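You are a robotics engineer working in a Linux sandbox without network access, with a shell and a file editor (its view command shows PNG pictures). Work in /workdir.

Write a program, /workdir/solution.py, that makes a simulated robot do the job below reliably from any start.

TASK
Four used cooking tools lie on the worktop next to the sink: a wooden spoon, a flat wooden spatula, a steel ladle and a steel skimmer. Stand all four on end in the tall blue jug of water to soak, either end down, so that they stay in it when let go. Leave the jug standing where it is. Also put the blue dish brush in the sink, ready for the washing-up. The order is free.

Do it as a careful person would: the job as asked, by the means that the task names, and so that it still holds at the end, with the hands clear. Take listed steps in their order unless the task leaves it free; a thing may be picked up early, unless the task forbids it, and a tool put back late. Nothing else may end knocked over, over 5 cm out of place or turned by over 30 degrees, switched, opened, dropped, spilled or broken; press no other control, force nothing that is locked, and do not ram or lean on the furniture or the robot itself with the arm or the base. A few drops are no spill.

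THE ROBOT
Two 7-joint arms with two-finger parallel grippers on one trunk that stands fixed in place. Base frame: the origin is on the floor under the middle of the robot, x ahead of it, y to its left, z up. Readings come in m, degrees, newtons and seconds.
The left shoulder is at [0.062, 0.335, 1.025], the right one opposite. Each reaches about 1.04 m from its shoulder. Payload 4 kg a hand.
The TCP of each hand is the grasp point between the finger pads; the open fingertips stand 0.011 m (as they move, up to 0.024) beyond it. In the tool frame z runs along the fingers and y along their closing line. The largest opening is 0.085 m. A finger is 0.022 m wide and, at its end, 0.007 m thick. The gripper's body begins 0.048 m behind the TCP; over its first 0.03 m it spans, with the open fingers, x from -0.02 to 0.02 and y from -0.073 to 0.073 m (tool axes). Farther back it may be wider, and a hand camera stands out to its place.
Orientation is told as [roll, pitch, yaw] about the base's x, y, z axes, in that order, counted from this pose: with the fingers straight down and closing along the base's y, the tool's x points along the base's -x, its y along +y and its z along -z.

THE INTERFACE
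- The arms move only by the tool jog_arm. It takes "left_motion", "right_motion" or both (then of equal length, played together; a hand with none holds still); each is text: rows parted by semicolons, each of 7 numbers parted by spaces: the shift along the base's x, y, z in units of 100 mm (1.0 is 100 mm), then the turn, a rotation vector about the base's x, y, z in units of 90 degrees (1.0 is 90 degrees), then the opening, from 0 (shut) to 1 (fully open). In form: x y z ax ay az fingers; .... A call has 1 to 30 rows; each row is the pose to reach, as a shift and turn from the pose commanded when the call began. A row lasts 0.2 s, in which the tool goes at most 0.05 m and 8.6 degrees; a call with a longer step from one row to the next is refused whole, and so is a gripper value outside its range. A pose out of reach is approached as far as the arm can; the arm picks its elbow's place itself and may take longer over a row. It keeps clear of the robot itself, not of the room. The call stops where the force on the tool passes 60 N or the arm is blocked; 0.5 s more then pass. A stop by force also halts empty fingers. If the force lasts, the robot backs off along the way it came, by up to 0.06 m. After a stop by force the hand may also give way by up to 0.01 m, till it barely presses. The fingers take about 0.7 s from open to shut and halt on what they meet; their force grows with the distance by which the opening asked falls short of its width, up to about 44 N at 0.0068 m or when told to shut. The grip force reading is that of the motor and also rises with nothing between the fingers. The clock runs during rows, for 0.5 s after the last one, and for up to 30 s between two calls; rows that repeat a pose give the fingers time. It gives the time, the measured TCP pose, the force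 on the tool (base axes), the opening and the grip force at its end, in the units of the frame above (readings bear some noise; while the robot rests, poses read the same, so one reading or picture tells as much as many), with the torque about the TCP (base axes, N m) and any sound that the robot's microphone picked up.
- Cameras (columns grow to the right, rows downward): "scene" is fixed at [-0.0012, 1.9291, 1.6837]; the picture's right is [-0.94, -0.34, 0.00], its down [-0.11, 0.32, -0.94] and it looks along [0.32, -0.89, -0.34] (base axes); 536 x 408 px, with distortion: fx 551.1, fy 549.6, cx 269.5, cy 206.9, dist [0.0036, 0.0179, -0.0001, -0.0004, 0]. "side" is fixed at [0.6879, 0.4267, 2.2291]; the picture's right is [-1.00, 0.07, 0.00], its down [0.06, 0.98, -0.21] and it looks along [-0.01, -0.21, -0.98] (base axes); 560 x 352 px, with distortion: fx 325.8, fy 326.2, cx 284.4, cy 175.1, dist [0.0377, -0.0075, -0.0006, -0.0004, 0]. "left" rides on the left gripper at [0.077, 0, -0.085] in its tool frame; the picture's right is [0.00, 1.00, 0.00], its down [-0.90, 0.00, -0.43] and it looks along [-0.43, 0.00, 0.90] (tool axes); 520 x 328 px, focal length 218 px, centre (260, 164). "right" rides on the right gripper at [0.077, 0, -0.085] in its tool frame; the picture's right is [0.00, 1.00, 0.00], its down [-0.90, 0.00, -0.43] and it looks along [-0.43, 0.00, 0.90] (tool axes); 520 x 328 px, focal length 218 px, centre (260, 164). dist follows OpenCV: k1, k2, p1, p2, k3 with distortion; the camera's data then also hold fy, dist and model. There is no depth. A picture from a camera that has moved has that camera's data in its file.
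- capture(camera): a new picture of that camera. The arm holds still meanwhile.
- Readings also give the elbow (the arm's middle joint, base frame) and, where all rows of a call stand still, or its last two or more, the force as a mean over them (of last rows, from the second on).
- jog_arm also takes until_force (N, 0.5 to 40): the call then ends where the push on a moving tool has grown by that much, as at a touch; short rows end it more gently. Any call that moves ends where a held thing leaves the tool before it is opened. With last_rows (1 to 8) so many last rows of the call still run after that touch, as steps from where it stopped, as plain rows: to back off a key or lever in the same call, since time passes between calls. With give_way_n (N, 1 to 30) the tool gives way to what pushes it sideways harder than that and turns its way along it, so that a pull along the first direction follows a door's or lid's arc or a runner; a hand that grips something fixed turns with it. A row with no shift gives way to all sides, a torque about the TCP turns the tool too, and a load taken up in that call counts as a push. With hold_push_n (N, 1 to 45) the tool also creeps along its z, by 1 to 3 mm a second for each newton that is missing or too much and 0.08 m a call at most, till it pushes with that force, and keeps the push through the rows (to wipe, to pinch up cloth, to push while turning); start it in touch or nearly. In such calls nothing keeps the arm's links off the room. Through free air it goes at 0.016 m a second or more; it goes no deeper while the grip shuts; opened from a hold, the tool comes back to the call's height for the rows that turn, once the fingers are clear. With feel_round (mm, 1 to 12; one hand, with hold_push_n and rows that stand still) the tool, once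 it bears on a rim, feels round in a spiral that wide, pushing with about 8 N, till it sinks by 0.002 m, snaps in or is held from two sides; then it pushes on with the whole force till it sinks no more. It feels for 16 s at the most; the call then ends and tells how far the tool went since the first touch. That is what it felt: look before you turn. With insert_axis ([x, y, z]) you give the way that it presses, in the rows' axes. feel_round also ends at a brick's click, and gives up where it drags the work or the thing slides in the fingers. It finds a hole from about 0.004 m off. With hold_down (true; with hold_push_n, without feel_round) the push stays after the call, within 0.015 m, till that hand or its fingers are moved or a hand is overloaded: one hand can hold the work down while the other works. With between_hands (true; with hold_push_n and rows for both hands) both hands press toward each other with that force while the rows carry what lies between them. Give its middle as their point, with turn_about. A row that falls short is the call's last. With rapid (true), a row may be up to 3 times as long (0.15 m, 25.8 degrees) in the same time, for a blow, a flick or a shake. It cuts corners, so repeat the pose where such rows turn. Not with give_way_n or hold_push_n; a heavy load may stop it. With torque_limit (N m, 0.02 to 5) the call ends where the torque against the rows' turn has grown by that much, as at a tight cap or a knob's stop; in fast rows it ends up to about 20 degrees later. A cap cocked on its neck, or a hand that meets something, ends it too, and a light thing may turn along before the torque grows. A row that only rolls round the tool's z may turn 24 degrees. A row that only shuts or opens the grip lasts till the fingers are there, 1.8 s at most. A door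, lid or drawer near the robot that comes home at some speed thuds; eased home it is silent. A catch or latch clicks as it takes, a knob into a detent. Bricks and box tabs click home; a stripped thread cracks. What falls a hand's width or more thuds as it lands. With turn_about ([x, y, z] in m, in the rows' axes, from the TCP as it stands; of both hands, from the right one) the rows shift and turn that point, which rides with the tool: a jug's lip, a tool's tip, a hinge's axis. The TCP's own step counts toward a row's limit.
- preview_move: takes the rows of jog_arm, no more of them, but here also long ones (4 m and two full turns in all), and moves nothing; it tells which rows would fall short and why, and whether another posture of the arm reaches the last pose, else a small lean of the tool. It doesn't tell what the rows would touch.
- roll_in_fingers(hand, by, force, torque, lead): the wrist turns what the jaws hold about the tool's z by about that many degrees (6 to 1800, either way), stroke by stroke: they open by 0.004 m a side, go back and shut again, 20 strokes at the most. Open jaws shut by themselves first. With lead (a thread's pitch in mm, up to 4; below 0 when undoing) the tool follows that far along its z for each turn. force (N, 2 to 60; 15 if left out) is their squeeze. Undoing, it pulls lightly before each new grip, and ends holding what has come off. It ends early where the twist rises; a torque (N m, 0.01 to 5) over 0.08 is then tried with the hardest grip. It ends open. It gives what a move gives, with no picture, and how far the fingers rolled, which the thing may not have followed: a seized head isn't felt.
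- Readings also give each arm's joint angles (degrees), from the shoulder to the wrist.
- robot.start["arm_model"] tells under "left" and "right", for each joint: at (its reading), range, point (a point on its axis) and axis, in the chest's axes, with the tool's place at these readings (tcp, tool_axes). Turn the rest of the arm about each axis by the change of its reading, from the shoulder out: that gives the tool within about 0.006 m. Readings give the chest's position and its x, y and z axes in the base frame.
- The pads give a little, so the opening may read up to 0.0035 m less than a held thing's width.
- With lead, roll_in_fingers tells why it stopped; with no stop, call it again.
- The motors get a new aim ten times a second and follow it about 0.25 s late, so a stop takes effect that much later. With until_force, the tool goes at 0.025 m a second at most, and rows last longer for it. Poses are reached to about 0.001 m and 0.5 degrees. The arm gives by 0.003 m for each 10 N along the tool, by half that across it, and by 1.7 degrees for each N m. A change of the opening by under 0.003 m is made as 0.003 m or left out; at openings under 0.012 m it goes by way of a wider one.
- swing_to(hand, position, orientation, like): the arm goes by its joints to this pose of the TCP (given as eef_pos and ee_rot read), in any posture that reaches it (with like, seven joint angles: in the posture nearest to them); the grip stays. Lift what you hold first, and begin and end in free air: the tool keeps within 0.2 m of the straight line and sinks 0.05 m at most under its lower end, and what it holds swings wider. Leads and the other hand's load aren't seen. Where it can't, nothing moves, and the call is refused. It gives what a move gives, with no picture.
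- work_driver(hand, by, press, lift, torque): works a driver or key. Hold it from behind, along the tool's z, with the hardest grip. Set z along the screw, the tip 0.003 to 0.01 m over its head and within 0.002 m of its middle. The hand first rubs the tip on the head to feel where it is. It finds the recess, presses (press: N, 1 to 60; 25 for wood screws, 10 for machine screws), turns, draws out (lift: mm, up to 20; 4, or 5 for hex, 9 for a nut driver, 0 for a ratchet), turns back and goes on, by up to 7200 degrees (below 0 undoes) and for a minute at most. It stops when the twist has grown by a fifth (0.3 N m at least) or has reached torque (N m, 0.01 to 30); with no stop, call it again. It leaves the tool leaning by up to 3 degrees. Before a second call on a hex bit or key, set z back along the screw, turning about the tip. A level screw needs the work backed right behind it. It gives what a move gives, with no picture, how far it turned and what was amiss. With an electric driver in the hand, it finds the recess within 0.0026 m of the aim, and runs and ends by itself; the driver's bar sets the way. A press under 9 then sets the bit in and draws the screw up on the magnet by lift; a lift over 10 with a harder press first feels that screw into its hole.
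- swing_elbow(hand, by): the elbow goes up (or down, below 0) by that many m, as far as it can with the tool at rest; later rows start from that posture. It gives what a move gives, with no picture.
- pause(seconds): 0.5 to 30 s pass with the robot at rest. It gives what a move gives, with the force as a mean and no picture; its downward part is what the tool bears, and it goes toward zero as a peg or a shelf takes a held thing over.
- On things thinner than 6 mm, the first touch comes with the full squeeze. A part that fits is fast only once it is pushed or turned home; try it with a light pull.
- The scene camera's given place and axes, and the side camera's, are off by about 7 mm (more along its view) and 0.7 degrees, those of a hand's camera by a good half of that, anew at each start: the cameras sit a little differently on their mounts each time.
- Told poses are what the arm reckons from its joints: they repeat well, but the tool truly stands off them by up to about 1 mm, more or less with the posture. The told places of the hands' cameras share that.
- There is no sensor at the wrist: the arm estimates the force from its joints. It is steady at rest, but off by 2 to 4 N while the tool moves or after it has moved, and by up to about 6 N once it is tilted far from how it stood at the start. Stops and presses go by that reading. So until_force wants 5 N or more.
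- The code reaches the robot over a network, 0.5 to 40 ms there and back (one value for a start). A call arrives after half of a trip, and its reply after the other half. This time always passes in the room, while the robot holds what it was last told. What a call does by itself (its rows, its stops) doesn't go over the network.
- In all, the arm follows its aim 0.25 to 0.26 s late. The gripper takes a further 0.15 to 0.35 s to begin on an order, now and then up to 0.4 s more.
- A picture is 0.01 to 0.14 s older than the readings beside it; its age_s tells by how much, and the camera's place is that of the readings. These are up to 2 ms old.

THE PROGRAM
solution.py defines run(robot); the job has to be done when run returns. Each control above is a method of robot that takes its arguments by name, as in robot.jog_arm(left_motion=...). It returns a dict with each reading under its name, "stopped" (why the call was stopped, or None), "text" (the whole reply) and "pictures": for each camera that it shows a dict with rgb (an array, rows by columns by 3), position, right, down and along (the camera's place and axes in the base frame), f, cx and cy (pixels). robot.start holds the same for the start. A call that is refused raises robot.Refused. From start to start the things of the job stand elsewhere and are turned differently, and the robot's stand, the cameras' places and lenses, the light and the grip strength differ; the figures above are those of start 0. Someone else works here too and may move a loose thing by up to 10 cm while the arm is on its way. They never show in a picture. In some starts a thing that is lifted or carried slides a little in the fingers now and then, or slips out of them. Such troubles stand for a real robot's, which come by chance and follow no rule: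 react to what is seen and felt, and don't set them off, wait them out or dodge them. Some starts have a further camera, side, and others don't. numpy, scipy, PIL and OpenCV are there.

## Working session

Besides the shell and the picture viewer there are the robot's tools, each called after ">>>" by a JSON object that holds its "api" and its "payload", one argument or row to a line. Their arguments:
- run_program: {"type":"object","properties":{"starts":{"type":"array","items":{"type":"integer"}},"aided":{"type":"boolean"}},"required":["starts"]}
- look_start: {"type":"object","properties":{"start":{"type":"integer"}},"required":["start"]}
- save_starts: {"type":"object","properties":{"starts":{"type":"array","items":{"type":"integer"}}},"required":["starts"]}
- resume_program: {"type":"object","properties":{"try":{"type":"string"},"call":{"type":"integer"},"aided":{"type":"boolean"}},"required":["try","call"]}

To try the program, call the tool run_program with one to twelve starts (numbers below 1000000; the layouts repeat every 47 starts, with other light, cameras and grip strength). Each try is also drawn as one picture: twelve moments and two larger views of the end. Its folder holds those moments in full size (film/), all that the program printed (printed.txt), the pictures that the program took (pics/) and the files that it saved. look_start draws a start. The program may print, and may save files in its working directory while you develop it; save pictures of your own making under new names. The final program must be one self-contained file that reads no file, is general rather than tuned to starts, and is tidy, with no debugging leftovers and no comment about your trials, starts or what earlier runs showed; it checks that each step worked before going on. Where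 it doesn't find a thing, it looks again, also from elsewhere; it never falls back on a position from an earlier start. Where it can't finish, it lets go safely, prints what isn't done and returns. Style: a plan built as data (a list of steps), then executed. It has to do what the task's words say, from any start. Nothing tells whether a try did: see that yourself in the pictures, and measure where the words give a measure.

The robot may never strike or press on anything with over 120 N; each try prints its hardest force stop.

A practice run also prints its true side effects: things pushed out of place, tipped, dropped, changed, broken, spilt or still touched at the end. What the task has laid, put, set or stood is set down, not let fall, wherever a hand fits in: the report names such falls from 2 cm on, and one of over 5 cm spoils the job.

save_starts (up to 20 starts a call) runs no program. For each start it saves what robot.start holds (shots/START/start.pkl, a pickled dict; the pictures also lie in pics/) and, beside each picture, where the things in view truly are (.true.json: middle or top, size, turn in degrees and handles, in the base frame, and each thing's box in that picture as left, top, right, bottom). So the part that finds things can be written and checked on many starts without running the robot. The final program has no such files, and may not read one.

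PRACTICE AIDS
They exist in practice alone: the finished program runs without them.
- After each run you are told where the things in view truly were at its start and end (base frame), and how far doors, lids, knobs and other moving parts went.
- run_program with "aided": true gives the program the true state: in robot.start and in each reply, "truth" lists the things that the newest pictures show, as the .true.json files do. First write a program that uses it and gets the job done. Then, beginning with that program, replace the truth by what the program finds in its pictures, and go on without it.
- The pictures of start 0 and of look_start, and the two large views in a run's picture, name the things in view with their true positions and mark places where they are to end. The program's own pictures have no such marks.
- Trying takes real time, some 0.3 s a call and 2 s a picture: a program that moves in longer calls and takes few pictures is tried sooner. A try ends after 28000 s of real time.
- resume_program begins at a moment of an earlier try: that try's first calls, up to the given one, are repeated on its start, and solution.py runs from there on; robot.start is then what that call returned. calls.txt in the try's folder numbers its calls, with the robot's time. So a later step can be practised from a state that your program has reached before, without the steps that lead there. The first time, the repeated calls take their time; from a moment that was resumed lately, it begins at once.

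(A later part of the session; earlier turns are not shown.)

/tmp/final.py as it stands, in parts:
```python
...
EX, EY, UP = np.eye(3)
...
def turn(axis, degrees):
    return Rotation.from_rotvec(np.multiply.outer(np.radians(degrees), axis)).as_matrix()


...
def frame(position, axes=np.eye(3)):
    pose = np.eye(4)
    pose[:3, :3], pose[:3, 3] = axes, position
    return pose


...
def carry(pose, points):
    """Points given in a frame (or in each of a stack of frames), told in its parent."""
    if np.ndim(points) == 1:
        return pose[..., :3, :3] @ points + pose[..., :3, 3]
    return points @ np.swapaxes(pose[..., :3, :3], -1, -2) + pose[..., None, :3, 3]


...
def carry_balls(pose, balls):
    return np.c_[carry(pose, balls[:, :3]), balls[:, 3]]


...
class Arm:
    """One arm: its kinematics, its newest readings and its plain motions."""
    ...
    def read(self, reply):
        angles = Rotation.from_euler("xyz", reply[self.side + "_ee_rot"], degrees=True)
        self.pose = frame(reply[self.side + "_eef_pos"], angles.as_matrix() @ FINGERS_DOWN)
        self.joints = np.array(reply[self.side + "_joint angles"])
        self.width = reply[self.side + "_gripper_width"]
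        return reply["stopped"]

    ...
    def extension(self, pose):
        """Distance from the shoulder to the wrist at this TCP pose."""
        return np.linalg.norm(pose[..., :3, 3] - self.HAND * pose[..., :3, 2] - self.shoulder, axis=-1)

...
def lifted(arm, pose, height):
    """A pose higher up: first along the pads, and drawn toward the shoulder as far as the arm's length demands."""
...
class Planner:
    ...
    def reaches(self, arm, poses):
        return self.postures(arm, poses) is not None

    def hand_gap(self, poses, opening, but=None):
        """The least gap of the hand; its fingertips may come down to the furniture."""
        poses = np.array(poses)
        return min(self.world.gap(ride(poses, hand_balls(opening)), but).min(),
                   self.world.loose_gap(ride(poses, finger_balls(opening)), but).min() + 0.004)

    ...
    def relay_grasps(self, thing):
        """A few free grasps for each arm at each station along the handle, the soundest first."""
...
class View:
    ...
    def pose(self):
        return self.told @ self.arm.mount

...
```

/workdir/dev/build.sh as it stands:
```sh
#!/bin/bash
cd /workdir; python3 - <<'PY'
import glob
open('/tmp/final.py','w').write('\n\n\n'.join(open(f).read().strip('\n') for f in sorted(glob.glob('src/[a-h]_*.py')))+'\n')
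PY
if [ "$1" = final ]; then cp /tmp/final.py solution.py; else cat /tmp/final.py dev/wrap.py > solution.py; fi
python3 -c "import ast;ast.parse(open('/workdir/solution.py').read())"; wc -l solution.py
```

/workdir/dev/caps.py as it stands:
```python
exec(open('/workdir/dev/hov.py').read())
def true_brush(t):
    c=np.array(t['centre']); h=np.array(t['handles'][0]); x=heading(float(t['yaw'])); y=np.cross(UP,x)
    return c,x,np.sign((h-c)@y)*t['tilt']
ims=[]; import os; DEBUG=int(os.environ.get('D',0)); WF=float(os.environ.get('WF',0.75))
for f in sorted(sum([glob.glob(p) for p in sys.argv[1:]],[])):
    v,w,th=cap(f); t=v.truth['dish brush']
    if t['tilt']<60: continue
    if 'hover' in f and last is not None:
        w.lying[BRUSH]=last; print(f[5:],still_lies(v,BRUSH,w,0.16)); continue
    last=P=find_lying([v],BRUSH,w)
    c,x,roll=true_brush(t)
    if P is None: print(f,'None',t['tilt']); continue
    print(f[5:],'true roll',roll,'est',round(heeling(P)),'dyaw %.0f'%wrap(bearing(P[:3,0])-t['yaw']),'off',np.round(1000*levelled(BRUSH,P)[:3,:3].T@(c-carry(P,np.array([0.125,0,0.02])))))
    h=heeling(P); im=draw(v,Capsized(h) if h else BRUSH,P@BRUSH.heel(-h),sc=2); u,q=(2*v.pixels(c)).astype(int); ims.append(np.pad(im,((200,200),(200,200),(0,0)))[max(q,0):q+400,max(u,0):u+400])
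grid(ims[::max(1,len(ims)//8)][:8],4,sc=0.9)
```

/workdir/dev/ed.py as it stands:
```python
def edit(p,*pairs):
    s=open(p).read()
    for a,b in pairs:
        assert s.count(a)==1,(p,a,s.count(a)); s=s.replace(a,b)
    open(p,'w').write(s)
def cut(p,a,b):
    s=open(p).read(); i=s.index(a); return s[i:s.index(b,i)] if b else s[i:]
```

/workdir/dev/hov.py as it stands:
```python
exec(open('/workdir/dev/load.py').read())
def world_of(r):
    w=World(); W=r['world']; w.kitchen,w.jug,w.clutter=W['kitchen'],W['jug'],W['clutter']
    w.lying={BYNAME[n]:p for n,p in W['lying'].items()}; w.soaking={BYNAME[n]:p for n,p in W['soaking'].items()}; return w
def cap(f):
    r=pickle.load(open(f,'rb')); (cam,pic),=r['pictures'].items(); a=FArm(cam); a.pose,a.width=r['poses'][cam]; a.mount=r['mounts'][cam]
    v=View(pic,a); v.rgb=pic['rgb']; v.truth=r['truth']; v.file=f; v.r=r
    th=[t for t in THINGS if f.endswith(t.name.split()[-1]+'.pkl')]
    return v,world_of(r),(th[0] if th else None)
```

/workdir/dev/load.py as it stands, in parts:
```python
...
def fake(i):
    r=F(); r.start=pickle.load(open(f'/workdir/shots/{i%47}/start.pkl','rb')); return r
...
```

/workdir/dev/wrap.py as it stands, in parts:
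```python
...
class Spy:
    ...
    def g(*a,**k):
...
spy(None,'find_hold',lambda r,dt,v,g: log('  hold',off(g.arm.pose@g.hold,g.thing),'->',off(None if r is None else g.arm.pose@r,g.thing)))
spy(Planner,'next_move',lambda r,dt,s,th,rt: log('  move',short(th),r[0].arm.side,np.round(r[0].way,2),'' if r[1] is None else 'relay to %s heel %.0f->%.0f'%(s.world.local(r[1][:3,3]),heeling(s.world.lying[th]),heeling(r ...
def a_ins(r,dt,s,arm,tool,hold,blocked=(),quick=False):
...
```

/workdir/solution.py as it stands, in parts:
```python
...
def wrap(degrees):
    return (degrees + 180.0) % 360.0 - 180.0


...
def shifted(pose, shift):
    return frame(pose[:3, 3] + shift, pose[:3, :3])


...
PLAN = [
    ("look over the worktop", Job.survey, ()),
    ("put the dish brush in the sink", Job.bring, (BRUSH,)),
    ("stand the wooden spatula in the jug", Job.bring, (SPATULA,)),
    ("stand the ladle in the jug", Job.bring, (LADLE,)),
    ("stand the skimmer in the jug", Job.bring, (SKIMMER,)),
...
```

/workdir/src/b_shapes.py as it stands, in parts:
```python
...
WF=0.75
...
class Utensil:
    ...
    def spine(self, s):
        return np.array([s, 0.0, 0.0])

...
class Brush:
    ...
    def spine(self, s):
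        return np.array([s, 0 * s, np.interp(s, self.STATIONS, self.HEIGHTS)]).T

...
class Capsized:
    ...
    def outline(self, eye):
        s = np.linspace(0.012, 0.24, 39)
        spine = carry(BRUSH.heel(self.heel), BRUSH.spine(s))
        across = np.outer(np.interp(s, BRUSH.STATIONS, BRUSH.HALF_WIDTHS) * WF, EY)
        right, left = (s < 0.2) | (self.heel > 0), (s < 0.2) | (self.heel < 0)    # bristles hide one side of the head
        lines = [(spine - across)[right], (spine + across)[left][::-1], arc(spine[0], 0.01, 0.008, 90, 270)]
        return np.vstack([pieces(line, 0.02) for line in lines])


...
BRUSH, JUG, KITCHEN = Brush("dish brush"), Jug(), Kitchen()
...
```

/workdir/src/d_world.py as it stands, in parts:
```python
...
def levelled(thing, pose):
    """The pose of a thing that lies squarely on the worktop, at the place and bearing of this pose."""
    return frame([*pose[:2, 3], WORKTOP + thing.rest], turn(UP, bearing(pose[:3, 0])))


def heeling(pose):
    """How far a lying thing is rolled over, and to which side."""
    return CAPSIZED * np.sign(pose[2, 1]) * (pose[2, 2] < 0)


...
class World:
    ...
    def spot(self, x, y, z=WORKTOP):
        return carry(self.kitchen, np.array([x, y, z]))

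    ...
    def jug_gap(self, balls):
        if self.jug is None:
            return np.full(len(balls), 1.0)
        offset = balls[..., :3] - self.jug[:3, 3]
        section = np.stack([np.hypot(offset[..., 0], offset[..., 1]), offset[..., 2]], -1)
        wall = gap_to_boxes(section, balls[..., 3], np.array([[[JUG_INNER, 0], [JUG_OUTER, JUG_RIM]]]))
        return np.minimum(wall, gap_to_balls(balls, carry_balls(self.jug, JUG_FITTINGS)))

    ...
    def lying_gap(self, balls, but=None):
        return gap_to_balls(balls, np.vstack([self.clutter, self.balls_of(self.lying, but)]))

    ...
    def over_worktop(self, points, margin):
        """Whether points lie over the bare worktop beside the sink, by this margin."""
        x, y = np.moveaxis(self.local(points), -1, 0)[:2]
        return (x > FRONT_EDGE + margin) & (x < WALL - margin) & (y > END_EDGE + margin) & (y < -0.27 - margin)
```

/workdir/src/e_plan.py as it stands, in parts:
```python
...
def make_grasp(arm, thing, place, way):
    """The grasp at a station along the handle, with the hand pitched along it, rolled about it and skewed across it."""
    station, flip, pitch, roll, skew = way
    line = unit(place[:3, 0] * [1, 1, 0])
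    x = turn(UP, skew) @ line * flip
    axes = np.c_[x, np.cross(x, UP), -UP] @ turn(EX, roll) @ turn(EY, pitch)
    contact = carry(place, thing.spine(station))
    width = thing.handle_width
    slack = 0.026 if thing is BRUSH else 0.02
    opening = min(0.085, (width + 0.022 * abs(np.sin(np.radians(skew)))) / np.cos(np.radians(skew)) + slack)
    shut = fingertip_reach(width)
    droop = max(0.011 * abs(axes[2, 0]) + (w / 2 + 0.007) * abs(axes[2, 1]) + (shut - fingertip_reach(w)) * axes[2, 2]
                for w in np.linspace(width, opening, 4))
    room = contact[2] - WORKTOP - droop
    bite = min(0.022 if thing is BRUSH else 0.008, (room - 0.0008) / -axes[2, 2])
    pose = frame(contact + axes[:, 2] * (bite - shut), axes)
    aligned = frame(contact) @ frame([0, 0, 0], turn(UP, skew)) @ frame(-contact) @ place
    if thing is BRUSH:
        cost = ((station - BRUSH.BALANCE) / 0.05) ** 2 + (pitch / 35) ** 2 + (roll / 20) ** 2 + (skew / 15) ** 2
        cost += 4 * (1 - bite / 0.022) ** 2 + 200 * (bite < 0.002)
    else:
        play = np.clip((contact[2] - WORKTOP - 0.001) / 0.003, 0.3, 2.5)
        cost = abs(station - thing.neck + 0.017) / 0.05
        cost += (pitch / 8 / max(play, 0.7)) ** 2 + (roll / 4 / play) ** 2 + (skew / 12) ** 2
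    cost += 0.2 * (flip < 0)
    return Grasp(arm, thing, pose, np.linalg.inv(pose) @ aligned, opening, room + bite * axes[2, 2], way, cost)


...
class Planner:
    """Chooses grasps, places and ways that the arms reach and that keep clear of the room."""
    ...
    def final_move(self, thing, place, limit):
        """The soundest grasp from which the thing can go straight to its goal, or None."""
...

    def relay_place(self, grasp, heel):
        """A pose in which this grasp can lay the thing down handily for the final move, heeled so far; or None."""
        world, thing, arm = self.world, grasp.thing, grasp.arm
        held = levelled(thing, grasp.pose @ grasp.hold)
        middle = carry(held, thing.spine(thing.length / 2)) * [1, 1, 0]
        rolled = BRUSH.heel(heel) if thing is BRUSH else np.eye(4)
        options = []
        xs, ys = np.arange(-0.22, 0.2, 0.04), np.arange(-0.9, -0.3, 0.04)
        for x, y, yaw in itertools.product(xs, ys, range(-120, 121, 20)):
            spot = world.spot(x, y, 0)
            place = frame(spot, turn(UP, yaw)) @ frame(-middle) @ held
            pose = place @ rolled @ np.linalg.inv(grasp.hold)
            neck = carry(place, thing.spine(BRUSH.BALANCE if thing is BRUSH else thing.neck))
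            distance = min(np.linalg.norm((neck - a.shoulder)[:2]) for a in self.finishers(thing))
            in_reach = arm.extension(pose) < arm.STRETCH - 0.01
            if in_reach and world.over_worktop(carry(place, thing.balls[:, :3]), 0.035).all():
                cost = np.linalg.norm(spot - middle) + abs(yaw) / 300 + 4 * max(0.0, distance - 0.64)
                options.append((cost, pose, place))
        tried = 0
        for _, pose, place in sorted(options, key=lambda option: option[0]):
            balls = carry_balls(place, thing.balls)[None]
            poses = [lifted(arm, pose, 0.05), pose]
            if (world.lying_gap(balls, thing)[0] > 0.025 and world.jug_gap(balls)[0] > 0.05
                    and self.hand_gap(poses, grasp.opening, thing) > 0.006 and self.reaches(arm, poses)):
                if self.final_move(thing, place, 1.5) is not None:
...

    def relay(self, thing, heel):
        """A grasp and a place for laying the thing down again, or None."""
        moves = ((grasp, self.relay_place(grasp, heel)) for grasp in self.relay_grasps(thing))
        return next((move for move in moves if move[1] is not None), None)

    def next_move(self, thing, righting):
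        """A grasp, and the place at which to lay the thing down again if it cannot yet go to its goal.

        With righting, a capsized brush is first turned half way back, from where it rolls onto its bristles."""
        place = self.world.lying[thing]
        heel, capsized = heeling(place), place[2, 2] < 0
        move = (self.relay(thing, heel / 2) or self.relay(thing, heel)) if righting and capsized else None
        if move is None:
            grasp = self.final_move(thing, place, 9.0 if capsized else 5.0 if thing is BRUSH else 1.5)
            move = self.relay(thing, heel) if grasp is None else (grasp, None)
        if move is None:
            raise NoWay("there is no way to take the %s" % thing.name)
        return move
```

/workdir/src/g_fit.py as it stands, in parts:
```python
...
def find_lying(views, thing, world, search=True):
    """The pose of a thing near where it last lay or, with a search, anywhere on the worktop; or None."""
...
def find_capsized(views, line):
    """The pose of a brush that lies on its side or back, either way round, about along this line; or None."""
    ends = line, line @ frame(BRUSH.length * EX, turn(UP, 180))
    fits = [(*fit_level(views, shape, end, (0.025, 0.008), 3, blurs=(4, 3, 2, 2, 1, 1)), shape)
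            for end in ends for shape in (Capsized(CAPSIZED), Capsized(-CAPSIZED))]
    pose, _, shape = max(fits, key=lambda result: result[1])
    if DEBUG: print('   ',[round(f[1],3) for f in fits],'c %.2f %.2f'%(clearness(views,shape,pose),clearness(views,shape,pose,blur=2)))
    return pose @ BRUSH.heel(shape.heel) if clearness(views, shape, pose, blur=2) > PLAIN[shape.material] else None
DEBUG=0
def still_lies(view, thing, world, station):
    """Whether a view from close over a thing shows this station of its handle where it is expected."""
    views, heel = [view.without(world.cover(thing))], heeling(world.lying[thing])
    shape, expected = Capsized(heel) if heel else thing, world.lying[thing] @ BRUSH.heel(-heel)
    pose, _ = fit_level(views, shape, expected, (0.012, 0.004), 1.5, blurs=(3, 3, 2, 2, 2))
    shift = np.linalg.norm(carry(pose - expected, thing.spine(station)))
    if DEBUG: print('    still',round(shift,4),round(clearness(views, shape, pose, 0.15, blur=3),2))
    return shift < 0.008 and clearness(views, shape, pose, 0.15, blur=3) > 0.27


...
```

View /tmp/m.png

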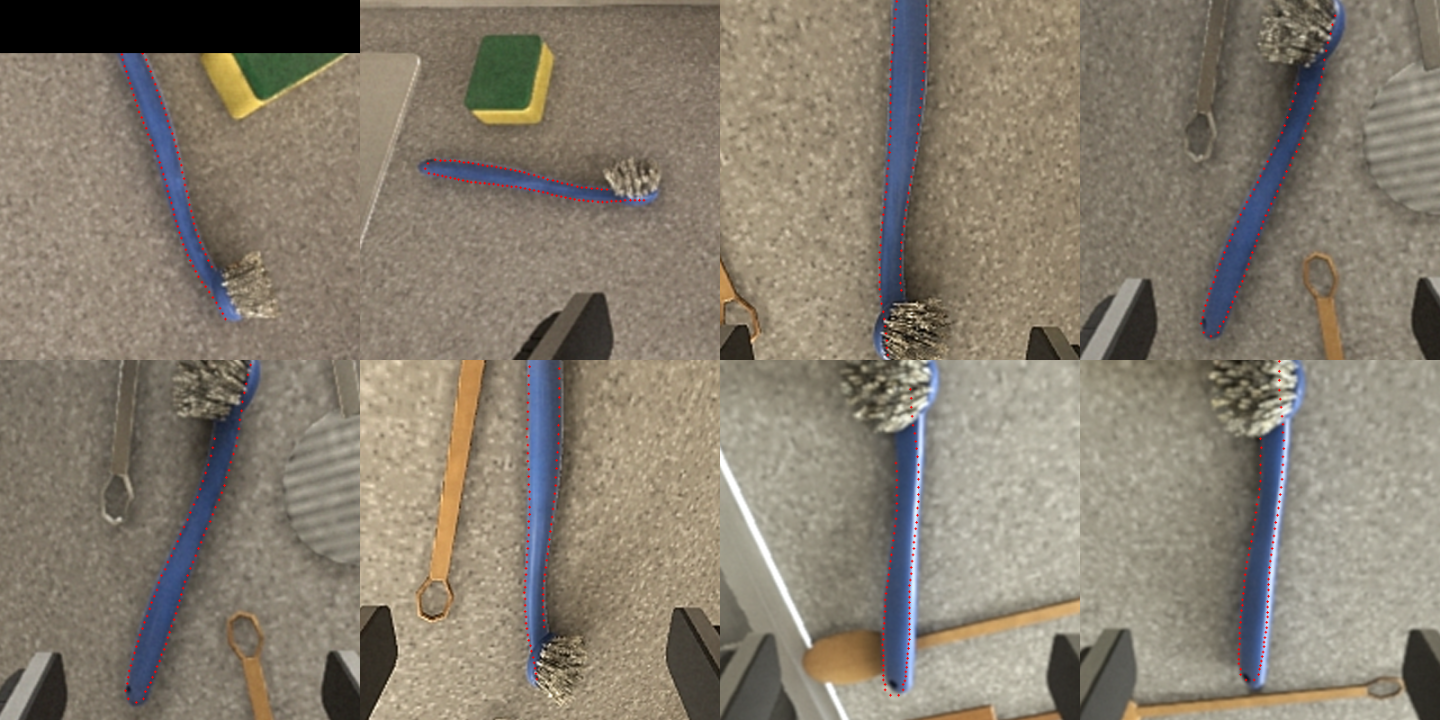

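```bash
cd /workdir && for wf in 0.65 0.75 0.85; do WF=$wf D=1 python3 dev/caps.py 'runs/027_start47/cap_01[1-7]*' 'runs/031_start*/cap_*look*' | python3 -c "
import sys,re,numpy as np
m=[];bad=0
for l in sys.stdin:
    v=sorted(map(float,re.findall(r'float32\((.*?)\)',l)))
    if v: m.append((v[-1],v[-1]-v[-2]))
    elif 'est 120' not in l and 'roll' in l: bad+=1
m=np.array(m); print($wf,m.mean(0).round(3),m.min(0).round(3),bad)"; done
python3 - <<'E'
exec(open('dev/ed.py').read())
edit('src/b_shapes.py',("WF=0.75\n",""),("* WF, EY)","* 0.75, EY)"))
edit('src/g_fit.py',("DEBUG=0\n","\n"),(cut('src/g_fit.py',"    if DEBUG: print('   ',","    return pose @ BRUSH"),""),(cut('src/g_fit.py',"    if DEBUG: print('    still","    return shift"),""))
edit('src/e_plan.py',
('''        With righting, a capsized brush is first turned half way back, from where it rolls onto its bristles."""
        place = self.world.lying[thing]
        heel, capsized = heeling(place), place[2, 2] < 0
        move = (self.relay(thing, heel / 2) or self.relay(thing, heel)) if righting and capsized else None
        if move is None:
            grasp = self.final_move(thing, place, 9.0 if capsized else 5.0 if thing is BRUSH else 1.5)
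''','''        With righting, a capsized brush is first turned part of the way back, to roll on toward its bristles."""
        place = self.world.lying[thing]
        heel = heeling(place)
        move = (self.relay(thing, 0.57 * heel) or self.relay(thing, heel)) if righting and heel else None
        if move is None:
            grasp = self.final_move(thing, place, 9.0 if heel else 5.0 if thing is BRUSH else 1.5)
'''),
("        rolled = BRUSH.heel(heel) if thing is BRUSH else np.eye(4)\n","        rolled = BRUSH.heel(heel)\n"))
E
cat > /tmp/pt.py <<'E'
exec(open('/workdir/dev/hov.py').read())
for f,i in (('runs/027_start47/cap_015_look_brush.pkl',0),('runs/031_start13/cap_030_look_brush.pkl',13),('runs/031_start13/cap_050_look_brush.pkl',13),('runs/031_start9/cap_024_look_brush.pkl',9),('runs/031_start9/cap_040_look_brush.pkl',9)):
    v,w,th=cap(f); P0=find_lying([v],BRUSH,w); r=fake(i); arms=[Arm(r,'left'),Arm(r,'right')]; P=Planner(w,arms)
    for a in arms: a.joints=v.r['joints'][a.side]; a.pose=v.r['poses'][a.side][0]
    h=heeling(P0)
    for sg in (1,-1):
        w.lying[BRUSH]=P0@BRUSH.heel(-h)@BRUSH.heel(sg*h); s=''
        for k in range(3):
            t=time.time()
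            try: g,p=P.next_move(BRUSH,True)
            except NoWay: s+=' NOWAY'; break
            ro=None if p is None else np.degrees(np.arctan2(p[2,1],p[2,2]))
            s+=' %s%s fg%.0f ->%s %.0fs'%(g.arm.side[0],np.round(g.way,2),1000*g.floor_gap,ro and round(ro),time.time()-t)
            if p is None or abs(ro)<90: break
            w.lying[BRUSH]=p
        print(f[5:],sg,s,flush=True)
E
python3 /tmp/pt.py
```

```text
0.65 [0.414 0.055] [0.332 0.008] 4
0.75 [0.415 0.066] [0.294 0.   ] 0
0.85 [0.394 0.091] [0.253 0.048] 0
027_start47/cap_015_look_brush.pkl 1  l[ 0.16  1.   30.    8.   30.  ] fg1 ->68 4s
027_start47/cap_015_look_brush.pkl -1  l[ 0.16  1.   45.    0.   45.  ] fg1 ->-120 23s l[0.14 1.   0.   8.   0.  ] fg1 ->-120 38s l[0.14 1.   0.   8.   0.  ] fg1 ->-120 38s
031_start13/cap_030_look_brush.pkl 1  r[ 0.16 -1.   15.   -8.    0.  ] fg1 ->68 6s
031_start13/cap_030_look_brush.pkl -1  r[ 0.16 -1.   30.    0.    0.  ] fg1 ->-120 40s l[ 0.14  1.   15.   16.   15.  ] fg1 ->-120 52s r[ 0.16 -1.    5.   -8.    0.  ] fg1 ->-120 39s
031_start13/cap_050_look_brush.pkl 1  r[0.16 1.   0.   8.   0.  ] fg1 ->68 5s
031_start13/cap_050_look_brush.pkl -1  r[ 0.16 -1.   10.   -8.    0.  ] fg1 ->-120 48s r[ 0.16 -1.   10.   -8.    0.  ] fg1 ->-120 39s r[ 0.16 -1.    5.   -8.    0.  ] fg1 ->-120 38s
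031_start9/cap_024_look_brush.pkl 1  r[0.16 1.   0.   0.   0.  ] fg1 ->120 28s r[0.16 1.   0.   0.   0.  ] fg1 ->120 28s r[0.16 1.   0.   0.   0.  ] fg1 ->120 28s
Still running in the background as job /tmp/bash_jobs.1000/b6a5789ccd39 (pid 9578).
```

```bash
cd /workdir && kill -- -$(cat /tmp/bash_jobs.1000/b6a5789ccd39/pid); sed -i 's/\* 0.75, EY)/* 0.82, EY)/' src/b_shapes.py; cat > /tmp/pt2.py <<'E'
exec(open('/workdir/dev/hov.py').read())
import collections
for f,i,sg in (('runs/031_start13/cap_050_look_brush.pkl',13,-1),('runs/031_start9/cap_024_look_brush.pkl',9,1)):
    v,w,th=cap(f); P0=find_lying([v],BRUSH,w); r=fake(i); arms=[Arm(r,'left'),Arm(r,'right')]; P=Planner(w,arms)
    for a in arms: a.joints=v.r['joints'][a.side]; a.pose=v.r['poses'][a.side][0]
    h=heeling(P0); w.lying[BRUSH]=P0@BRUSH.heel(-h)@BRUSH.heel(sg*h); h*=sg
    for g in P.relay_grasps(BRUSH)[:6]:
        held=levelled(BRUSH,g.pose@g.hold); middle=carry(held,BRUSH.spine(0.125))*[1,1,0]; C=collections.Counter(); best=-1
        for x,y,yaw in itertools.product(np.arange(-0.22,0.2,0.04),np.arange(-0.9,-0.3,0.04),range(-180,180,20)):
            place=frame(w.spot(x,y,0),turn(UP,yaw))@frame(-middle)@held; pose=place@BRUSH.heel(0.57*h)@np.linalg.inv(g.hold); b=carry_balls(place,BRUSH.balls)[None]
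            if not(g.arm.extension(pose)<0.719 and w.over_worktop(b[0,:,:3],0.035).all()): continue
            if not(w.lying_gap(b,BRUSH)[0]>0.025 and w.jug_gap(b)[0]>0.05): C['room']+=1; continue
            hg=P.hand_gap([pose],g.opening,BRUSH); best=max(best,hg)
            if hg<0.006: C['hand']+=1; continue
            if not P.reaches(g.arm,[lifted(g.arm,pose,0.05),pose]): C['reach']+=1; continue
            C['ok',abs(yaw)>120]+=1
        print(f[5:],g.arm.side,np.round(g.way,2),round(best,4),dict(C),flush=True)
E
timeout 300 python3 /tmp/pt2.py
```

```text
031_start13/cap_050_look_brush.pkl right [0.16 1.   0.   8.   0.  ] -0.0019 {'room': 840, 'hand': 132}
031_start13/cap_050_look_brush.pkl right [0.14 1.   0.   8.   0.  ] -0.0042 {'room': 836, 'hand': 138}
031_start13/cap_050_look_brush.pkl right [ 0.16 -1.    0.   -8.    0.  ] -0.0019 {'room': 840, 'hand': 132}
031_start13/cap_050_look_brush.pkl right [ 0.16 -1.    5.   -8.    0.  ] -0.0016 {'room': 841, 'hand': 128}
031_start13/cap_050_look_brush.pkl right [ 0.14 -1.    0.   -8.    0.  ] -0.0042 {'room': 836, 'hand': 138}
031_start13/cap_050_look_brush.pkl right [ 0.14 -1.    5.   -8.    0.  ] -0.0039 {'room': 842, 'hand': 128}
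031_start9/cap_024_look_brush.pkl right [0.16 1.   0.   0.   0.  ] 0.0045 {'room': 1490, 'hand': 159}
031_start9/cap_024_look_brush.pkl right [0.14 1.   0.   0.   0.  ] 0.0022 {'room': 1496, 'hand': 162}
031_start9/cap_024_look_brush.pkl right [0.16 1.   5.   0.   0.  ] 0.005 {'room': 1504, 'hand': 161}
031_start9/cap_024_look_brush.pkl right [ 0.16 -1.    0.    0.    0.  ] 0.0045 {'room': 1490, 'hand': 159}
031_start9/cap_024_look_brush.pkl right [0.14 1.   5.   0.   0.  ] 0.0027 {'room': 1503, 'hand': 157}
031_start9/cap_024_look_brush.pkl right [ 0.14 -1.    0.    0.    0.  ] 0.0022 {'room': 1496, 'hand': 162}
```

```bash
cd /workdir && python3 - <<'E'
exec(open('dev/ed.py').read())
edit('src/e_plan.py',("    slack = 0.026 if thing is BRUSH else 0.02\n","    slack = 0.012 if heeling(place) else 0.026 if thing is BRUSH else 0.02\n"))
E
timeout 300 python3 /tmp/pt2.py; timeout 250 python3 /tmp/pt.py
```

```text
031_start13/cap_050_look_brush.pkl right [0.16 1.   0.   8.   0.  ] 0.0032 {'room': 840, 'hand': 132}
031_start13/cap_050_look_brush.pkl right [0.14 1.   0.   8.   0.  ] 0.0009 {'room': 836, 'hand': 138}
031_start13/cap_050_look_brush.pkl right [ 0.16 -1.    0.   -8.    0.  ] 0.0032 {'room': 840, 'hand': 132}
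031_start13/cap_050_look_brush.pkl right [ 0.16 -1.    5.   -8.    0.  ] 0.0035 {'room': 841, 'hand': 128}
031_start13/cap_050_look_brush.pkl right [ 0.14 -1.    0.   -8.    0.  ] 0.0009 {'room': 836, 'hand': 138}
031_start13/cap_050_look_brush.pkl right [ 0.14 -1.    5.   -8.    0.  ] 0.0012 {'room': 842, 'hand': 128}
031_start9/cap_024_look_brush.pkl right [0.16 1.   0.   0.   0.  ] 0.0087 {'room': 1490, 'hand': 36, ('ok', False): 67, ('ok', True): 56}
031_start9/cap_024_look_brush.pkl right [0.14 1.   0.   0.   0.  ] 0.0064 {'room': 1496, 'hand': 45, ('ok', False): 68, ('ok', True): 48, 'reach': 1}
031_start9/cap_024_look_brush.pkl right [0.16 1.   5.   0.   0.  ] 0.0093 {'room': 1504, 'hand': 41, ('ok', False): 71, ('ok', True): 48, 'reach': 1}
031_start9/cap_024_look_brush.pkl right [ 0.16 -1.    0.    0.    0.  ] 0.0087 {'room': 1490, 'hand': 41, ('ok', False): 69, ('ok', True): 48, 'reach': 1}
031_start9/cap_024_look_brush.pkl right [0.14 1.   5.   0.   0.  ] 0.007 {'room': 1503, 'hand': 43, ('ok', False): 71, ('ok', True): 43}
031_start9/cap_024_look_brush.pkl right [ 0.14 -1.    0.    0.    0.  ] 0.0064 {'room': 1496, 'hand': 50, ('ok', False): 72, ('ok', True): 40}
027_start47/cap_015_look_brush.pkl 1  l[ 0.16  1.    0.   24.    0.  ] fg1 ->68 4s
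027_start47/cap_015_look_brush.pkl -1  l[ 0.16  1.   40.    0.   45.  ] fg1 ->-120 23s l[0.14 1.   0.   8.   0.  ] fg1 ->-120 38s l[0.14 1.   0.   8.   0.  ] fg1 ->-120 37s
031_start13/cap_030_look_brush.pkl 1  r[ 0.16 -1.   15.   -8.    0.  ] fg1 ->68 6s
031_start13/cap_030_look_brush.pkl -1  r[ 0.16 -1.   30.    0.    0.  ] fg1 ->-68 6s
031_start13/cap_050_look_brush.pkl 1  r[0.16 1.   0.   8.   0.  ] fg1 ->68 5s
031_start13/cap_050_look_brush.pkl -1  l[ 0.14  1.   30.    0.    0.  ] fg1 ->-68 16s
031_start9/cap_024_look_brush.pkl 1  r[0.16 1.   0.   0.   0.  ] fg1 ->68 4s
031_start9/cap_024_look_brush.pkl -1  r[0.16 1.   0.   0.   0.  ] fg1 ->-68 4s
031_start9/cap_040_look_brush.pkl 1  r[0.16 1.   0.   0.   0.  ] fg1 ->68 4s
031_start9/cap_040_look_brush.pkl -1  r[0.16 1.   0.   0.   0.  ] fg1 ->-68 4s
```

```bash
cd /workdir && python3 - <<'E'
exec(open('dev/ed.py').read())
edit('src/e_plan.py',("        rolled = BRUSH.heel(heel)\n","        rolled, handy = BRUSH.heel(heel), 0.55 if heel else 0.64\n"),("max(0.0, distance - 0.64)","max(0.0, distance - handy)"))
E
timeout 400 python3 /tmp/pt.py
```

```text
027_start47/cap_015_look_brush.pkl 1  l[ 0.16  1.    0.   24.    0.  ] fg1 ->68 4s
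027_start47/cap_015_look_brush.pkl -1  l[ 0.16  1.   40.    0.   45.  ] fg1 ->-120 23s l[0.14 1.   0.   8.   0.  ] fg1 ->-120 39s l[0.14 1.   0.   8.   0.  ] fg1 ->-120 38s
031_start13/cap_030_look_brush.pkl 1  r[ 0.16 -1.   15.   -8.    0.  ] fg1 ->68 6s
031_start13/cap_030_look_brush.pkl -1  r[ 0.16 -1.   30.    0.    0.  ] fg1 ->-68 6s
031_start13/cap_050_look_brush.pkl 1  r[0.16 1.   0.   8.   0.  ] fg1 ->68 5s
031_start13/cap_050_look_brush.pkl -1  l[ 0.14  1.   30.    0.    0.  ] fg1 ->-68 16s
031_start9/cap_024_look_brush.pkl 1  r[0.16 1.   0.   0.   0.  ] fg1 ->68 4s
031_start9/cap_024_look_brush.pkl -1  r[0.16 1.   0.   0.   0.  ] fg1 ->-68 4s
031_start9/cap_040_look_brush.pkl 1  r[0.16 1.   0.   0.   0.  ] fg1 ->68 4s
031_start9/cap_040_look_brush.pkl -1  r[0.16 1.   0.   0.   0.  ] fg1 ->-68 4s
```

```bash
cd /workdir && python3 - <<'E'
exec(open('dev/ed.py').read())
edit('src/e_plan.py',("        rolled, handy = BRUSH.heel(heel), 0.55 if heel else 0.64\n",""),("max(0.0, distance - handy)","max(0.0, distance - 0.64)"),
('''    def relay_place(self, grasp, heel):
        """A pose in which this grasp can lay the thing down handily for the final move, heeled so far; or None."""''','''    def relay_place(self, grasp, rolled):
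        """A pose in which this grasp can lay the thing down, rolled like this, handily for the final move; or None."""'''),
("    def relay(self, thing, heel):","    def relay(self, thing, rolled):"),("self.relay_place(grasp, heel)","self.relay_place(grasp, rolled)"),
('''        heel = heeling(place)
        move = (self.relay(thing, 0.57 * heel) or self.relay(thing, heel)) if righting and heel else None
        if move is None:
            grasp = self.final_move(thing, place, 9.0 if heel else 5.0 if thing is BRUSH else 1.5)
            move = self.relay(thing, heel) if grasp is None else (grasp, None)
''','''        heel, move = heeling(place), None
        if righting and heel:
            on_edge = shifted(BRUSH.heel(0.57 * heel), 0.005 * UP)
            move = self.relay(thing, on_edge) or self.relay(thing, BRUSH.heel(heel))
        if move is None:
            grasp = self.final_move(thing, place, 9.0 if heel else 5.0 if thing is BRUSH else 1.5)
            move = self.relay(thing, BRUSH.heel(heel)) if grasp is None else (grasp, None)
'''))
edit('dev/wrap.py',("heeling(r[1]))","np.degrees(np.arctan2(r[1][2,1],r[1][2,2])))"))
E
timeout 400 python3 /tmp/pt.py; dev/build.sh; cat >> solution.py <<'E'
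PLAN[:]=[PLAN[0],PLAN[1],PLAN[-1]]
E
grep -n "slipped" runs/031_start13/log.txt runs/031_start6/log.txt; tail -3 runs/030_start9/calls.txt | cut -c1-200
```

```text
027_start47/cap_015_look_brush.pkl 1  l[ 0.16  1.    0.   24.    0.  ] fg1 ->68 4s
027_start47/cap_015_look_brush.pkl -1  l[ 0.16  1.   40.    0.   45.  ] fg1 ->-120 24s l[0.14 1.   5.   8.   0.  ] fg1 ->-68 5s
031_start13/cap_030_look_brush.pkl 1  r[ 0.16 -1.   15.   -8.    0.  ] fg1 ->68 6s
031_start13/cap_030_look_brush.pkl -1  r[ 0.16 -1.   30.    0.    0.  ] fg1 ->-68 5s
031_start13/cap_050_look_brush.pkl 1  r[0.16 1.   0.   8.   0.  ] fg1 ->68 5s
031_start13/cap_050_look_brush.pkl -1  r[0.16 1.   0.   8.   0.  ] fg1 ->-68 6s
031_start9/cap_024_look_brush.pkl 1  r[0.16 1.   0.   0.   0.  ] fg1 ->68 4s
031_start9/cap_024_look_brush.pkl -1  r[0.16 1.   0.   0.   0.  ] fg1 ->-68 4s
031_start9/cap_040_look_brush.pkl 1  r[0.16 1.   0.   0.   0.  ] fg1 ->68 4s
031_start9/cap_040_look_brush.pkl -1  r[0.16 1.   0.   0.   0.  ] fg1 ->-68 4s
1944 solution.py
runs/031_start13/log.txt:49: 100   344 p19  TROUBLE in advance the dish brush slipped out of the fingers
runs/031_start13/log.txt:60: 123   398 p25  TROUBLE in advance the dish brush slipped out of the fingers
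runs/031_start6/log.txt:47: 101   321 p19  TROUBLE in advance the dish brush slipped out of the fingers
38 82.0 s jog_arm
39 82.0 s capture
40 82.0 s capture
```

>>> {"api": "resume_program", "payload": {
  "try": "027_start47",
  "call": 30,
  "aided": true
}}

```text
start 47: the program ran to its end; ended at 551 s after 202 calls; force stops 0; side effects: dish brush tipped; dish brush was let fall 4 cm into its place; picture: runs/032_start47/film.png
truly, at the start (base frame, m): wooden spoon middle [0.667, 0.228, 0.904], turned 0.0 degrees; enamel jug middle [1.03, -0.081, 0.995], turned 43.0 degrees; wooden spatula middle [0.557, 0.173, 0.904], turned 0.0 degrees; ladle middle [0.675, -0.149, 0.913], turned 158.0 degrees; skimmer middle [0.577, -0.108, 0.902], turned 0.0 degrees; dish brush middle [0.838, 0.209, 0.92], turned -104.0 degrees; sink bowl inside top [0.767, 0.64, 0.73], turned -90.0 degrees
truly, at the end (base frame, m): wooden spoon middle [0.668, 0.226, 0.904], turned 0.0 degrees; enamel jug middle [1.03, -0.081, 0.995], turned 43.0 degrees; wooden spatula middle [0.557, 0.173, 0.904], turned 0.0 degrees; ladle middle [0.675, -0.149, 0.913], turned 158.0 degrees; skimmer middle [0.577, -0.108, 0.902], turned 0.0 degrees; dish brush middle [0.811, 0.353, 0.913], turned -55.0 degrees; sink bowl inside top [0.767, 0.64, 0.73], turned -90.0 degrees
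truly, parts that move: tap lever turns from 0 (shut) to 40 (open) degrees: -0 at the start, -0 to -0 on the way, -0 at the end; tap spout turns from 0 (shut) to 60 (open) degrees: 0 at the start, 0 to 0 on the way, 0 at the end
Not done: put the dish brush in the sink (the dish brush is not where it was).
calls 202 pics 39 t 550.5 troubles: {'fingers missed dish brush': 2, 'lay dish brush slipped out of fing': 1, 'dish brush slipped out of fingers': 2, 'dish brush is not where it was': 3}
```

>>> {"api": "resume_program", "payload": {
  "try": "031_start9",
  "call": 86,
  "aided": true
}}

```text
start 9: the program ran to its end; ended at 679 s after 173 calls; force stops 0; side effects: dish brush tipped; picture: runs/033_start9/film.png
truly, at the start (base frame, m): wooden spoon middle [0.527, -0.488, 0.904], turned -45.0 degrees; enamel jug middle [0.515, -0.882, 0.995], turned 79.0 degrees; wooden spatula middle [0.41, -0.449, 0.904], turned -45.0 degrees; ladle middle [0.266, -0.759, 0.913], turned 113.0 degrees; skimmer middle [0.225, -0.661, 0.902], turned -45.0 degrees; dish brush middle [0.636, -0.617, 0.92], turned -122.0 degrees; sink bowl inside top [0.889, -0.267, 0.73], turned -135.0 degrees
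truly, at the end (base frame, m): wooden spoon middle [0.526, -0.487, 0.904], turned -45.0 degrees; enamel jug middle [0.515, -0.882, 0.995], turned 79.0 degrees; wooden spatula middle [0.41, -0.449, 0.904], turned -45.0 degrees; ladle middle [0.266, -0.759, 0.913], turned 113.0 degrees; skimmer middle [0.225, -0.661, 0.902], turned -45.0 degrees; dish brush middle [0.645, -0.626, 0.913], turned -68.0 degrees; sink bowl inside top [0.889, -0.267, 0.73], turned -135.0 degrees
truly, parts that move: tap lever turns from 0 (shut) to 40 (open) degrees: -0 at the start, -0 to -0 on the way, -0 at the end; tap spout turns from 0 (shut) to 60 (open) degrees: 0 at the start, 0 to 0 on the way, 0 at the end
Not done: put the dish brush in the sink (the dish brush is not where it was).
calls 173 pics 31 t 679.4 troubles: {'dish brush is not where it was': 5}
```

>>> {"api": "resume_program", "payload": {
  "try": "030_start11",
  "call": 39,
  "aided": true
}}

```text
start 11: the program ran to its end; ended at 423 s after 139 calls; force stops 0; side effects: dish brush tipped; picture: runs/034_start11/film.png
truly, at the start (base frame, m): wooden spoon middle [0.562, -0.381, 0.904], turned -45.0 degrees; enamel jug middle [0.657, -0.777, 0.995], turned 129.0 degrees; wooden spatula middle [0.445, -0.342, 0.904], turned -45.0 degrees; ladle middle [0.302, -0.653, 0.913], turned 113.0 degrees; skimmer middle [0.261, -0.555, 0.902], turned -45.0 degrees; dish brush middle [0.632, -0.582, 0.92], turned -118.0 degrees; sink bowl inside top [0.924, -0.16, 0.73], turned -135.0 degrees
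truly, at the end (base frame, m): wooden spoon middle [0.562, -0.381, 0.904], turned -45.0 degrees; enamel jug middle [0.657, -0.777, 0.995], turned 129.0 degrees; wooden spatula middle [0.445, -0.342, 0.904], turned -45.0 degrees; ladle middle [0.302, -0.653, 0.913], turned 113.0 degrees; skimmer middle [0.261, -0.555, 0.902], turned -45.0 degrees; dish brush middle [0.612, -0.644, 0.916], turned 143.0 degrees; sink bowl inside top [0.924, -0.16, 0.73], turned -135.0 degrees
Not done: put the dish brush in the sink (the fingers missed the dish brush).
calls 139 pics 47 t 423.4 troubles: {'dish brush is not where it was': 3, 'fingers missed dish brush': 3}
```

```bash
cd /workdir && for s in 032_start47 033_start9 034_start11; do echo == $s; grep -v "truth:\|jug\|route\|kitchen\|lying s\|lying l\|move brush.*->-\?1[12][09]" runs/$s/log.txt | cut -c1-135 | head -48; done
```

```text
== 032_start47
  16    99 p8     lying brush search [ 4. -1. -1.] yaw2 tilt138 c0.36 1.8s
  19   128 p9     lying brush search [ 8. -1. -1.] yaw1 tilt138 c0.24 0.8s
  19   128 p9     move brush left [ 0.16  1.    0.   24.    0.  ] relay to [ 0.16  -0.496  0.909] heel 120->68 3.9s
  22   136 p10    still True [ 8. -1. -1.] yaw1 tilt138
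  24   141 p10    felt [-1.  0.  6.] [2.6, -0.2, 1.7]
  26   145 p10  TROUBLE in advance the fingers missed the dish brush
  30   158 p11    lying brush search [ 6.  4. -8.] yaw-0 tilt142 c0.45 0.7s
  30   158 p11    move brush left [ 0.16  1.   10.   24.    0.  ]  0.3s
  33   163 p12    still True [ 6.  4. -8.] yaw-0 tilt142
  35   169 p12    felt [-1. -0.  7.] [0.7, -1.3, 1.1]
  37   172 p12  TROUBLE in advance the fingers missed the dish brush
  38   174 p12    move brush left [ 0.16  1.   10.   24.    0.  ]  0.3s
  41   177 p13    lying brush search [ 7. -1. -1.] yaw1 tilt138 c0.34 0.8s
  41   177 p13    move brush left [ 0.16  1.   35.    8.   30.  ] relay to [-0.074 -0.613  0.909] heel 120->68 5.1s
  44   187 p14    still True [ 7. -1. -1.] yaw1 tilt138
  46   193 p14    felt [-1. -0.  6.] [-0.7, 1.5, 2.6]
  48   196 p14    taken w 0.0128 46.3
  50   201 p14     REFUSED swing_to it found no way there; nothing moved [ 19.  37. -16.  90. -99. -48.  14.] [ 10.6  49.7  -8.4  58.8 
  51   204 p14     stop jog_arm stopped in row 13 (left hand): the held thing left the tool; the commanded pose is now the
  51   204 p14  TROUBLE in lay the dish brush slipped out of the fingers
  51   204 p14  TROUBLE in advance the dish brush slipped out of the fingers
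  52   206 p14  SEARCH brush
  61   226 p18    lying brush search [ 5.  2. -1.] yaw-0 tilt142 c0.34 1.8s
  63   240 p19    lying brush search [ 6.  2. -1.] yaw1 tilt142 c0.14 0.8s
  63   240 p19    move brush right [ 0.14  1.   45.    0.    0.  ] relay to [-0.075 -0.622  0.909] heel -120->-68 4.0s
  66   248 p20    still False [ 6.  2. -1.] yaw1 tilt142
  66   248 p20  TROUBLE in advance the dish brush is not where it was
  69   257 p21    lying brush search [ 5.  2. -1.] yaw1 tilt142 c0.13 0.7s
  69   257 p21    move brush right [ 0.14  1.   45.    0.    0.  ] relay to [-0.075 -0.621  0.909] heel -120->-68 4.0s
  73   271 p21    felt [ 0. -0.  7.] [-0.6, 0.9, 2.3]
  75   275 p21    taken w 0.0172 45.9
  80   286 p21    felt [ 1.  1. 38.] [-0.2, -1.1, 3.6]
  83   290 p21  advance brush False
  83   290 p21    move brush left [ 0.16  1.   30.   -8.    0.  ]  0.3s
  87   301 p22    lying brush search [2. 0. 0.] yaw-1 tilt138 c0.14 0.8s
  87   301 p22    move brush left [ 0.14  1.   10.   -8.    0.  ] relay to [-0.073 -0.584  0.909] heel 120->68 4.2s
  90   310 p23    still True [2. 0. 0.] yaw-1 tilt138
  92   315 p23    felt [-0. -0.  6.] [2.2, 0.1, 1.4]
  94   319 p23    taken w 0.0181 45.8
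  96   321 p23     REFUSED swing_to it found no way there; nothing moved [  -0.   39.    0.   95.   77.  -31. -140.] [ -7.1  50.4 -25. 
  99   331 p23    felt [ 1. -1. 37.] [0.7, 2.9, 0.3]
 102   335 p23  advance brush False
 102   335 p23    move brush left [ 0.16  1.   20.   -8.    0.  ]  0.3s
 109   346 p24    lying brush search [7. 0. 1.] yaw-1 tilt138 c0.24 0.8s
 109   346 p24    move brush left [ 0.14  1.   15.   -8.    0.  ] relay to [-0.039 -0.571  0.909] heel 120->68 4.0s
 112   355 p25    still True [7. 0. 1.] yaw-1 tilt138
 114   360 p25    felt [-0.  0.  7.] [-0.4, 0.7, 1.7]
 116   364 p25    taken w 0.0189 45.5
== 033_start9
  16   288 p8     lying brush search [-1.  1. -2.] yaw1 tilt145 c0.48 1.7s
  18   310 p9     lying brush search [18.  2.  2.] yaw-1 tilt145 c0.15 0.7s
  18   310 p9     move brush right [0.16 1.   0.   0.   0.  ] relay to [-0.07  -0.468  0.909] heel 120->68 4.0s
  21   319 p10    still True [18.  2.  2.] yaw-1 tilt145
  23   324 p10    felt [-0.  0.  7.] [-1.7, -0.1, 3.7]
  25   328 p10    taken w 0.0172 51.2
  30   338 p10    felt [ 0. -0. 33.] [-5.7, 1.7, 2.3]
  33   342 p10  advance brush False
  33   342 p10    move brush right [0.16 1.   0.   0.   0.  ]  0.3s
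  37   349 p11    lying brush search None  0.8s
  37   349 p11  advance brush False
  37   349 p11  SEARCH brush
  45   365 p15    lying brush search [-21.   5.  -4.] yaw-1 tilt96 c0.15 1.6s
  48   385 p16    lying brush search [-23.   6.  -3.] yaw0 tilt96 c0.13 0.7s
  48   385 p16    move brush right [0.16 1.   0.   0.   0.  ] relay to [ 0.183 -0.318  0.909] heel 120->68 3.5s
  51   393 p17    still False [-23.   6.  -3.] yaw0 tilt96
  51   393 p17  TROUBLE in advance the dish brush is not where it was
  54   403 p18    lying brush search [-23.   6.  -4.] yaw0 tilt96 c0.11 0.7s
  54   403 p18    move brush right [0.16 1.   0.   0.   0.  ] relay to [ 0.183 -0.318  0.909] heel 120->68 3.6s
  58   416 p18    felt [1. 0. 6.] [-2.5, 1.5, 3.9]
  60   419 p18    taken w 0.016 51.6
  64   430 p18    felt [ 0. -0. 23.] [-1.9, -3.3, 3.8]
  67   434 p18  advance brush False
  67   434 p18    move brush right [0.16 1.   0.   0.   0.  ]  0.3s
  72   443 p19    lying brush search [ 5. -1. -1.] yaw-0 tilt138 c0.34 0.7s
  72   443 p19    move brush right [ 0.16  1.   10.    0.    0.  ] relay to [-0.063 -0.526  0.909] heel 120->68 3.5s
  76   459 p20    still True [ 5. -1. -1.] yaw-0 tilt138
  78   464 p20    felt [-1. -0.  6.] [-0.8, -0.7, 2.8]
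  80   468 p20    taken w 0.0152 51.9
  86   480 p20    felt [-0. -0. 36.] [-3.1, 3.1, 3.2]
  89   484 p20  advance brush False
  89   484 p20    move brush right [0.16 1.   0.   0.   0.  ]  0.3s
  93   490 p21    lying brush search [ 5. -0.  1.] yaw-1 tilt138 c0.23 0.7s
  93   490 p21    move brush right [0.16 1.   0.   0.   0.  ] relay to [-0.056 -0.589  0.909] heel 120->68 3.6s
  96   498 p22    still False [ 5. -0.  1.] yaw-1 tilt138
  96   498 p22  TROUBLE in advance the dish brush is not where it was
  99   508 p23    lying brush search [ 4. -0.  0.] yaw-1 tilt138 c0.23 0.7s
  99   508 p23    move brush right [0.16 1.   0.   0.   0.  ] relay to [-0.056 -0.588  0.909] heel 120->68 3.4s
 103   521 p23    felt [-0.  0.  6.] [-1.1, -0.2, 4.9]
 105   524 p23    taken w 0.0152 52.1
 111   534 p23    felt [ 1. -0. 37.] [-2.5, 3.5, 4.6]
 114   538 p23  advance brush False
 114   538 p23    move brush right [0.16 1.   0.   0.   0.  ]  0.3s
 118   545 p24    lying brush search [ 5.  2. -0.] yaw0 tilt142 c0.16 0.7s
 118   545 p24    move brush right [0.16 1.   0.   0.   0.  ] relay to [-0.04  -0.384  0.909] heel -120->-68 3.6s
 121   553 p25    still False [ 5.  2. -0.] yaw0 tilt142
 121   553 p25  TROUBLE in advance the dish brush is not where it was
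 125   564 p26    lying brush search [4. 1. 0.] yaw1 tilt142 c0.23 0.7s
== 034_start11
  17   109 p8     lying brush search [ 1.  1. -4.] yaw-4 tilt100 c0.43 1.7s
  17   109 p8     move brush right [0.16 1.   0.   0.   0.  ]  0.4s
  20   132 p9     lying brush search None  0.7s
  20   132 p9   advance brush False
  20   132 p9   SEARCH brush
  29   153 p13    lying brush search [ 4.  0. -4.] yaw-3 tilt100 c0.37 1.8s
  29   153 p13    move brush right [0.16 1.   0.   0.   0.  ]  0.4s
  32   167 p14    lying brush search None  1.0s
  32   167 p14    move brush right [0.16 1.   0.   0.   0.  ]  0.4s
  35   172 p15    still False [ 4.  0. -4.] yaw-3 tilt100
  35   172 p15  TROUBLE in advance the dish brush is not where it was
  35   172 p15    move brush right [0.16 1.   0.   0.   0.  ]  0.4s
  38   176 p16    lying brush search None  1.1s
  38   176 p16  advance brush False
  38   176 p16  SEARCH brush
  47   198 p20    lying brush search [ 3.  0. -4.] yaw-3 tilt100 c0.38 1.9s
  47   198 p20    move brush right [0.16 1.   0.   0.   0.  ]  0.4s
  50   210 p21    lying brush search None  1.0s
  50   210 p21    move brush right [0.16 1.   0.   0.   0.  ]  0.4s
  56   222 p21  TROUBLE in advance the fingers missed the dish brush
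  57   224 p21    move brush right [0.16 1.   0.   0.   0.  ]  0.5s
  60   228 p22    lying brush search None  1.0s
  60   228 p22  advance brush False
  60   228 p22  SEARCH brush
  69   250 p26    lying brush search [-1.  0. -4.] yaw-4 tilt104 c0.47 1.9s
  69   250 p26    move brush right [0.16 1.   0.   0.   0.  ]  0.4s
  72   262 p27    lying brush search None  1.0s
  72   262 p27    move brush right [0.16 1.   0.   0.   0.  ]  0.4s
  75   267 p28    still False [-1.  0. -4.] yaw-4 tilt104
  75   267 p28  TROUBLE in advance the dish brush is not where it was
  75   267 p28    move brush right [0.16 1.   0.   0.   0.  ]  0.4s
  78   272 p29    lying brush search None  1.0s
  78   272 p29  advance brush False
  78   272 p29  SEARCH brush
  87   293 p33    lying brush search [-0.  0. -4.] yaw-3 tilt104 c0.46 1.5s
  87   293 p33    move brush right [0.16 1.   0.   0.   0.  ]  0.3s
  90   305 p34    lying brush search None  1.1s
  90   305 p34    move brush right [0.16 1.   0.   0.   0.  ]  0.4s
  96   317 p34  TROUBLE in advance the fingers missed the dish brush
  97   319 p34    move brush right [0.16 1.   0.   0.   0.  ]  0.5s
 100   323 p35    lying brush search None  1.0s
 100   323 p35  advance brush False
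 100   323 p35  SEARCH brush
 109   344 p39    lying brush search [-1. -0. -4.] yaw-5 tilt100 c0.48 1.9s
 109   344 p39    move brush right [0.16 1.   0.   0.   0.  ]  0.4s
 112   357 p40    lying brush search None  1.1s
 112   357 p40    move brush right [0.16 1.   0.   0.   0.  ]  0.5s
 115   362 p41    still False [-1. -0. -4.] yaw-5 tilt100
```

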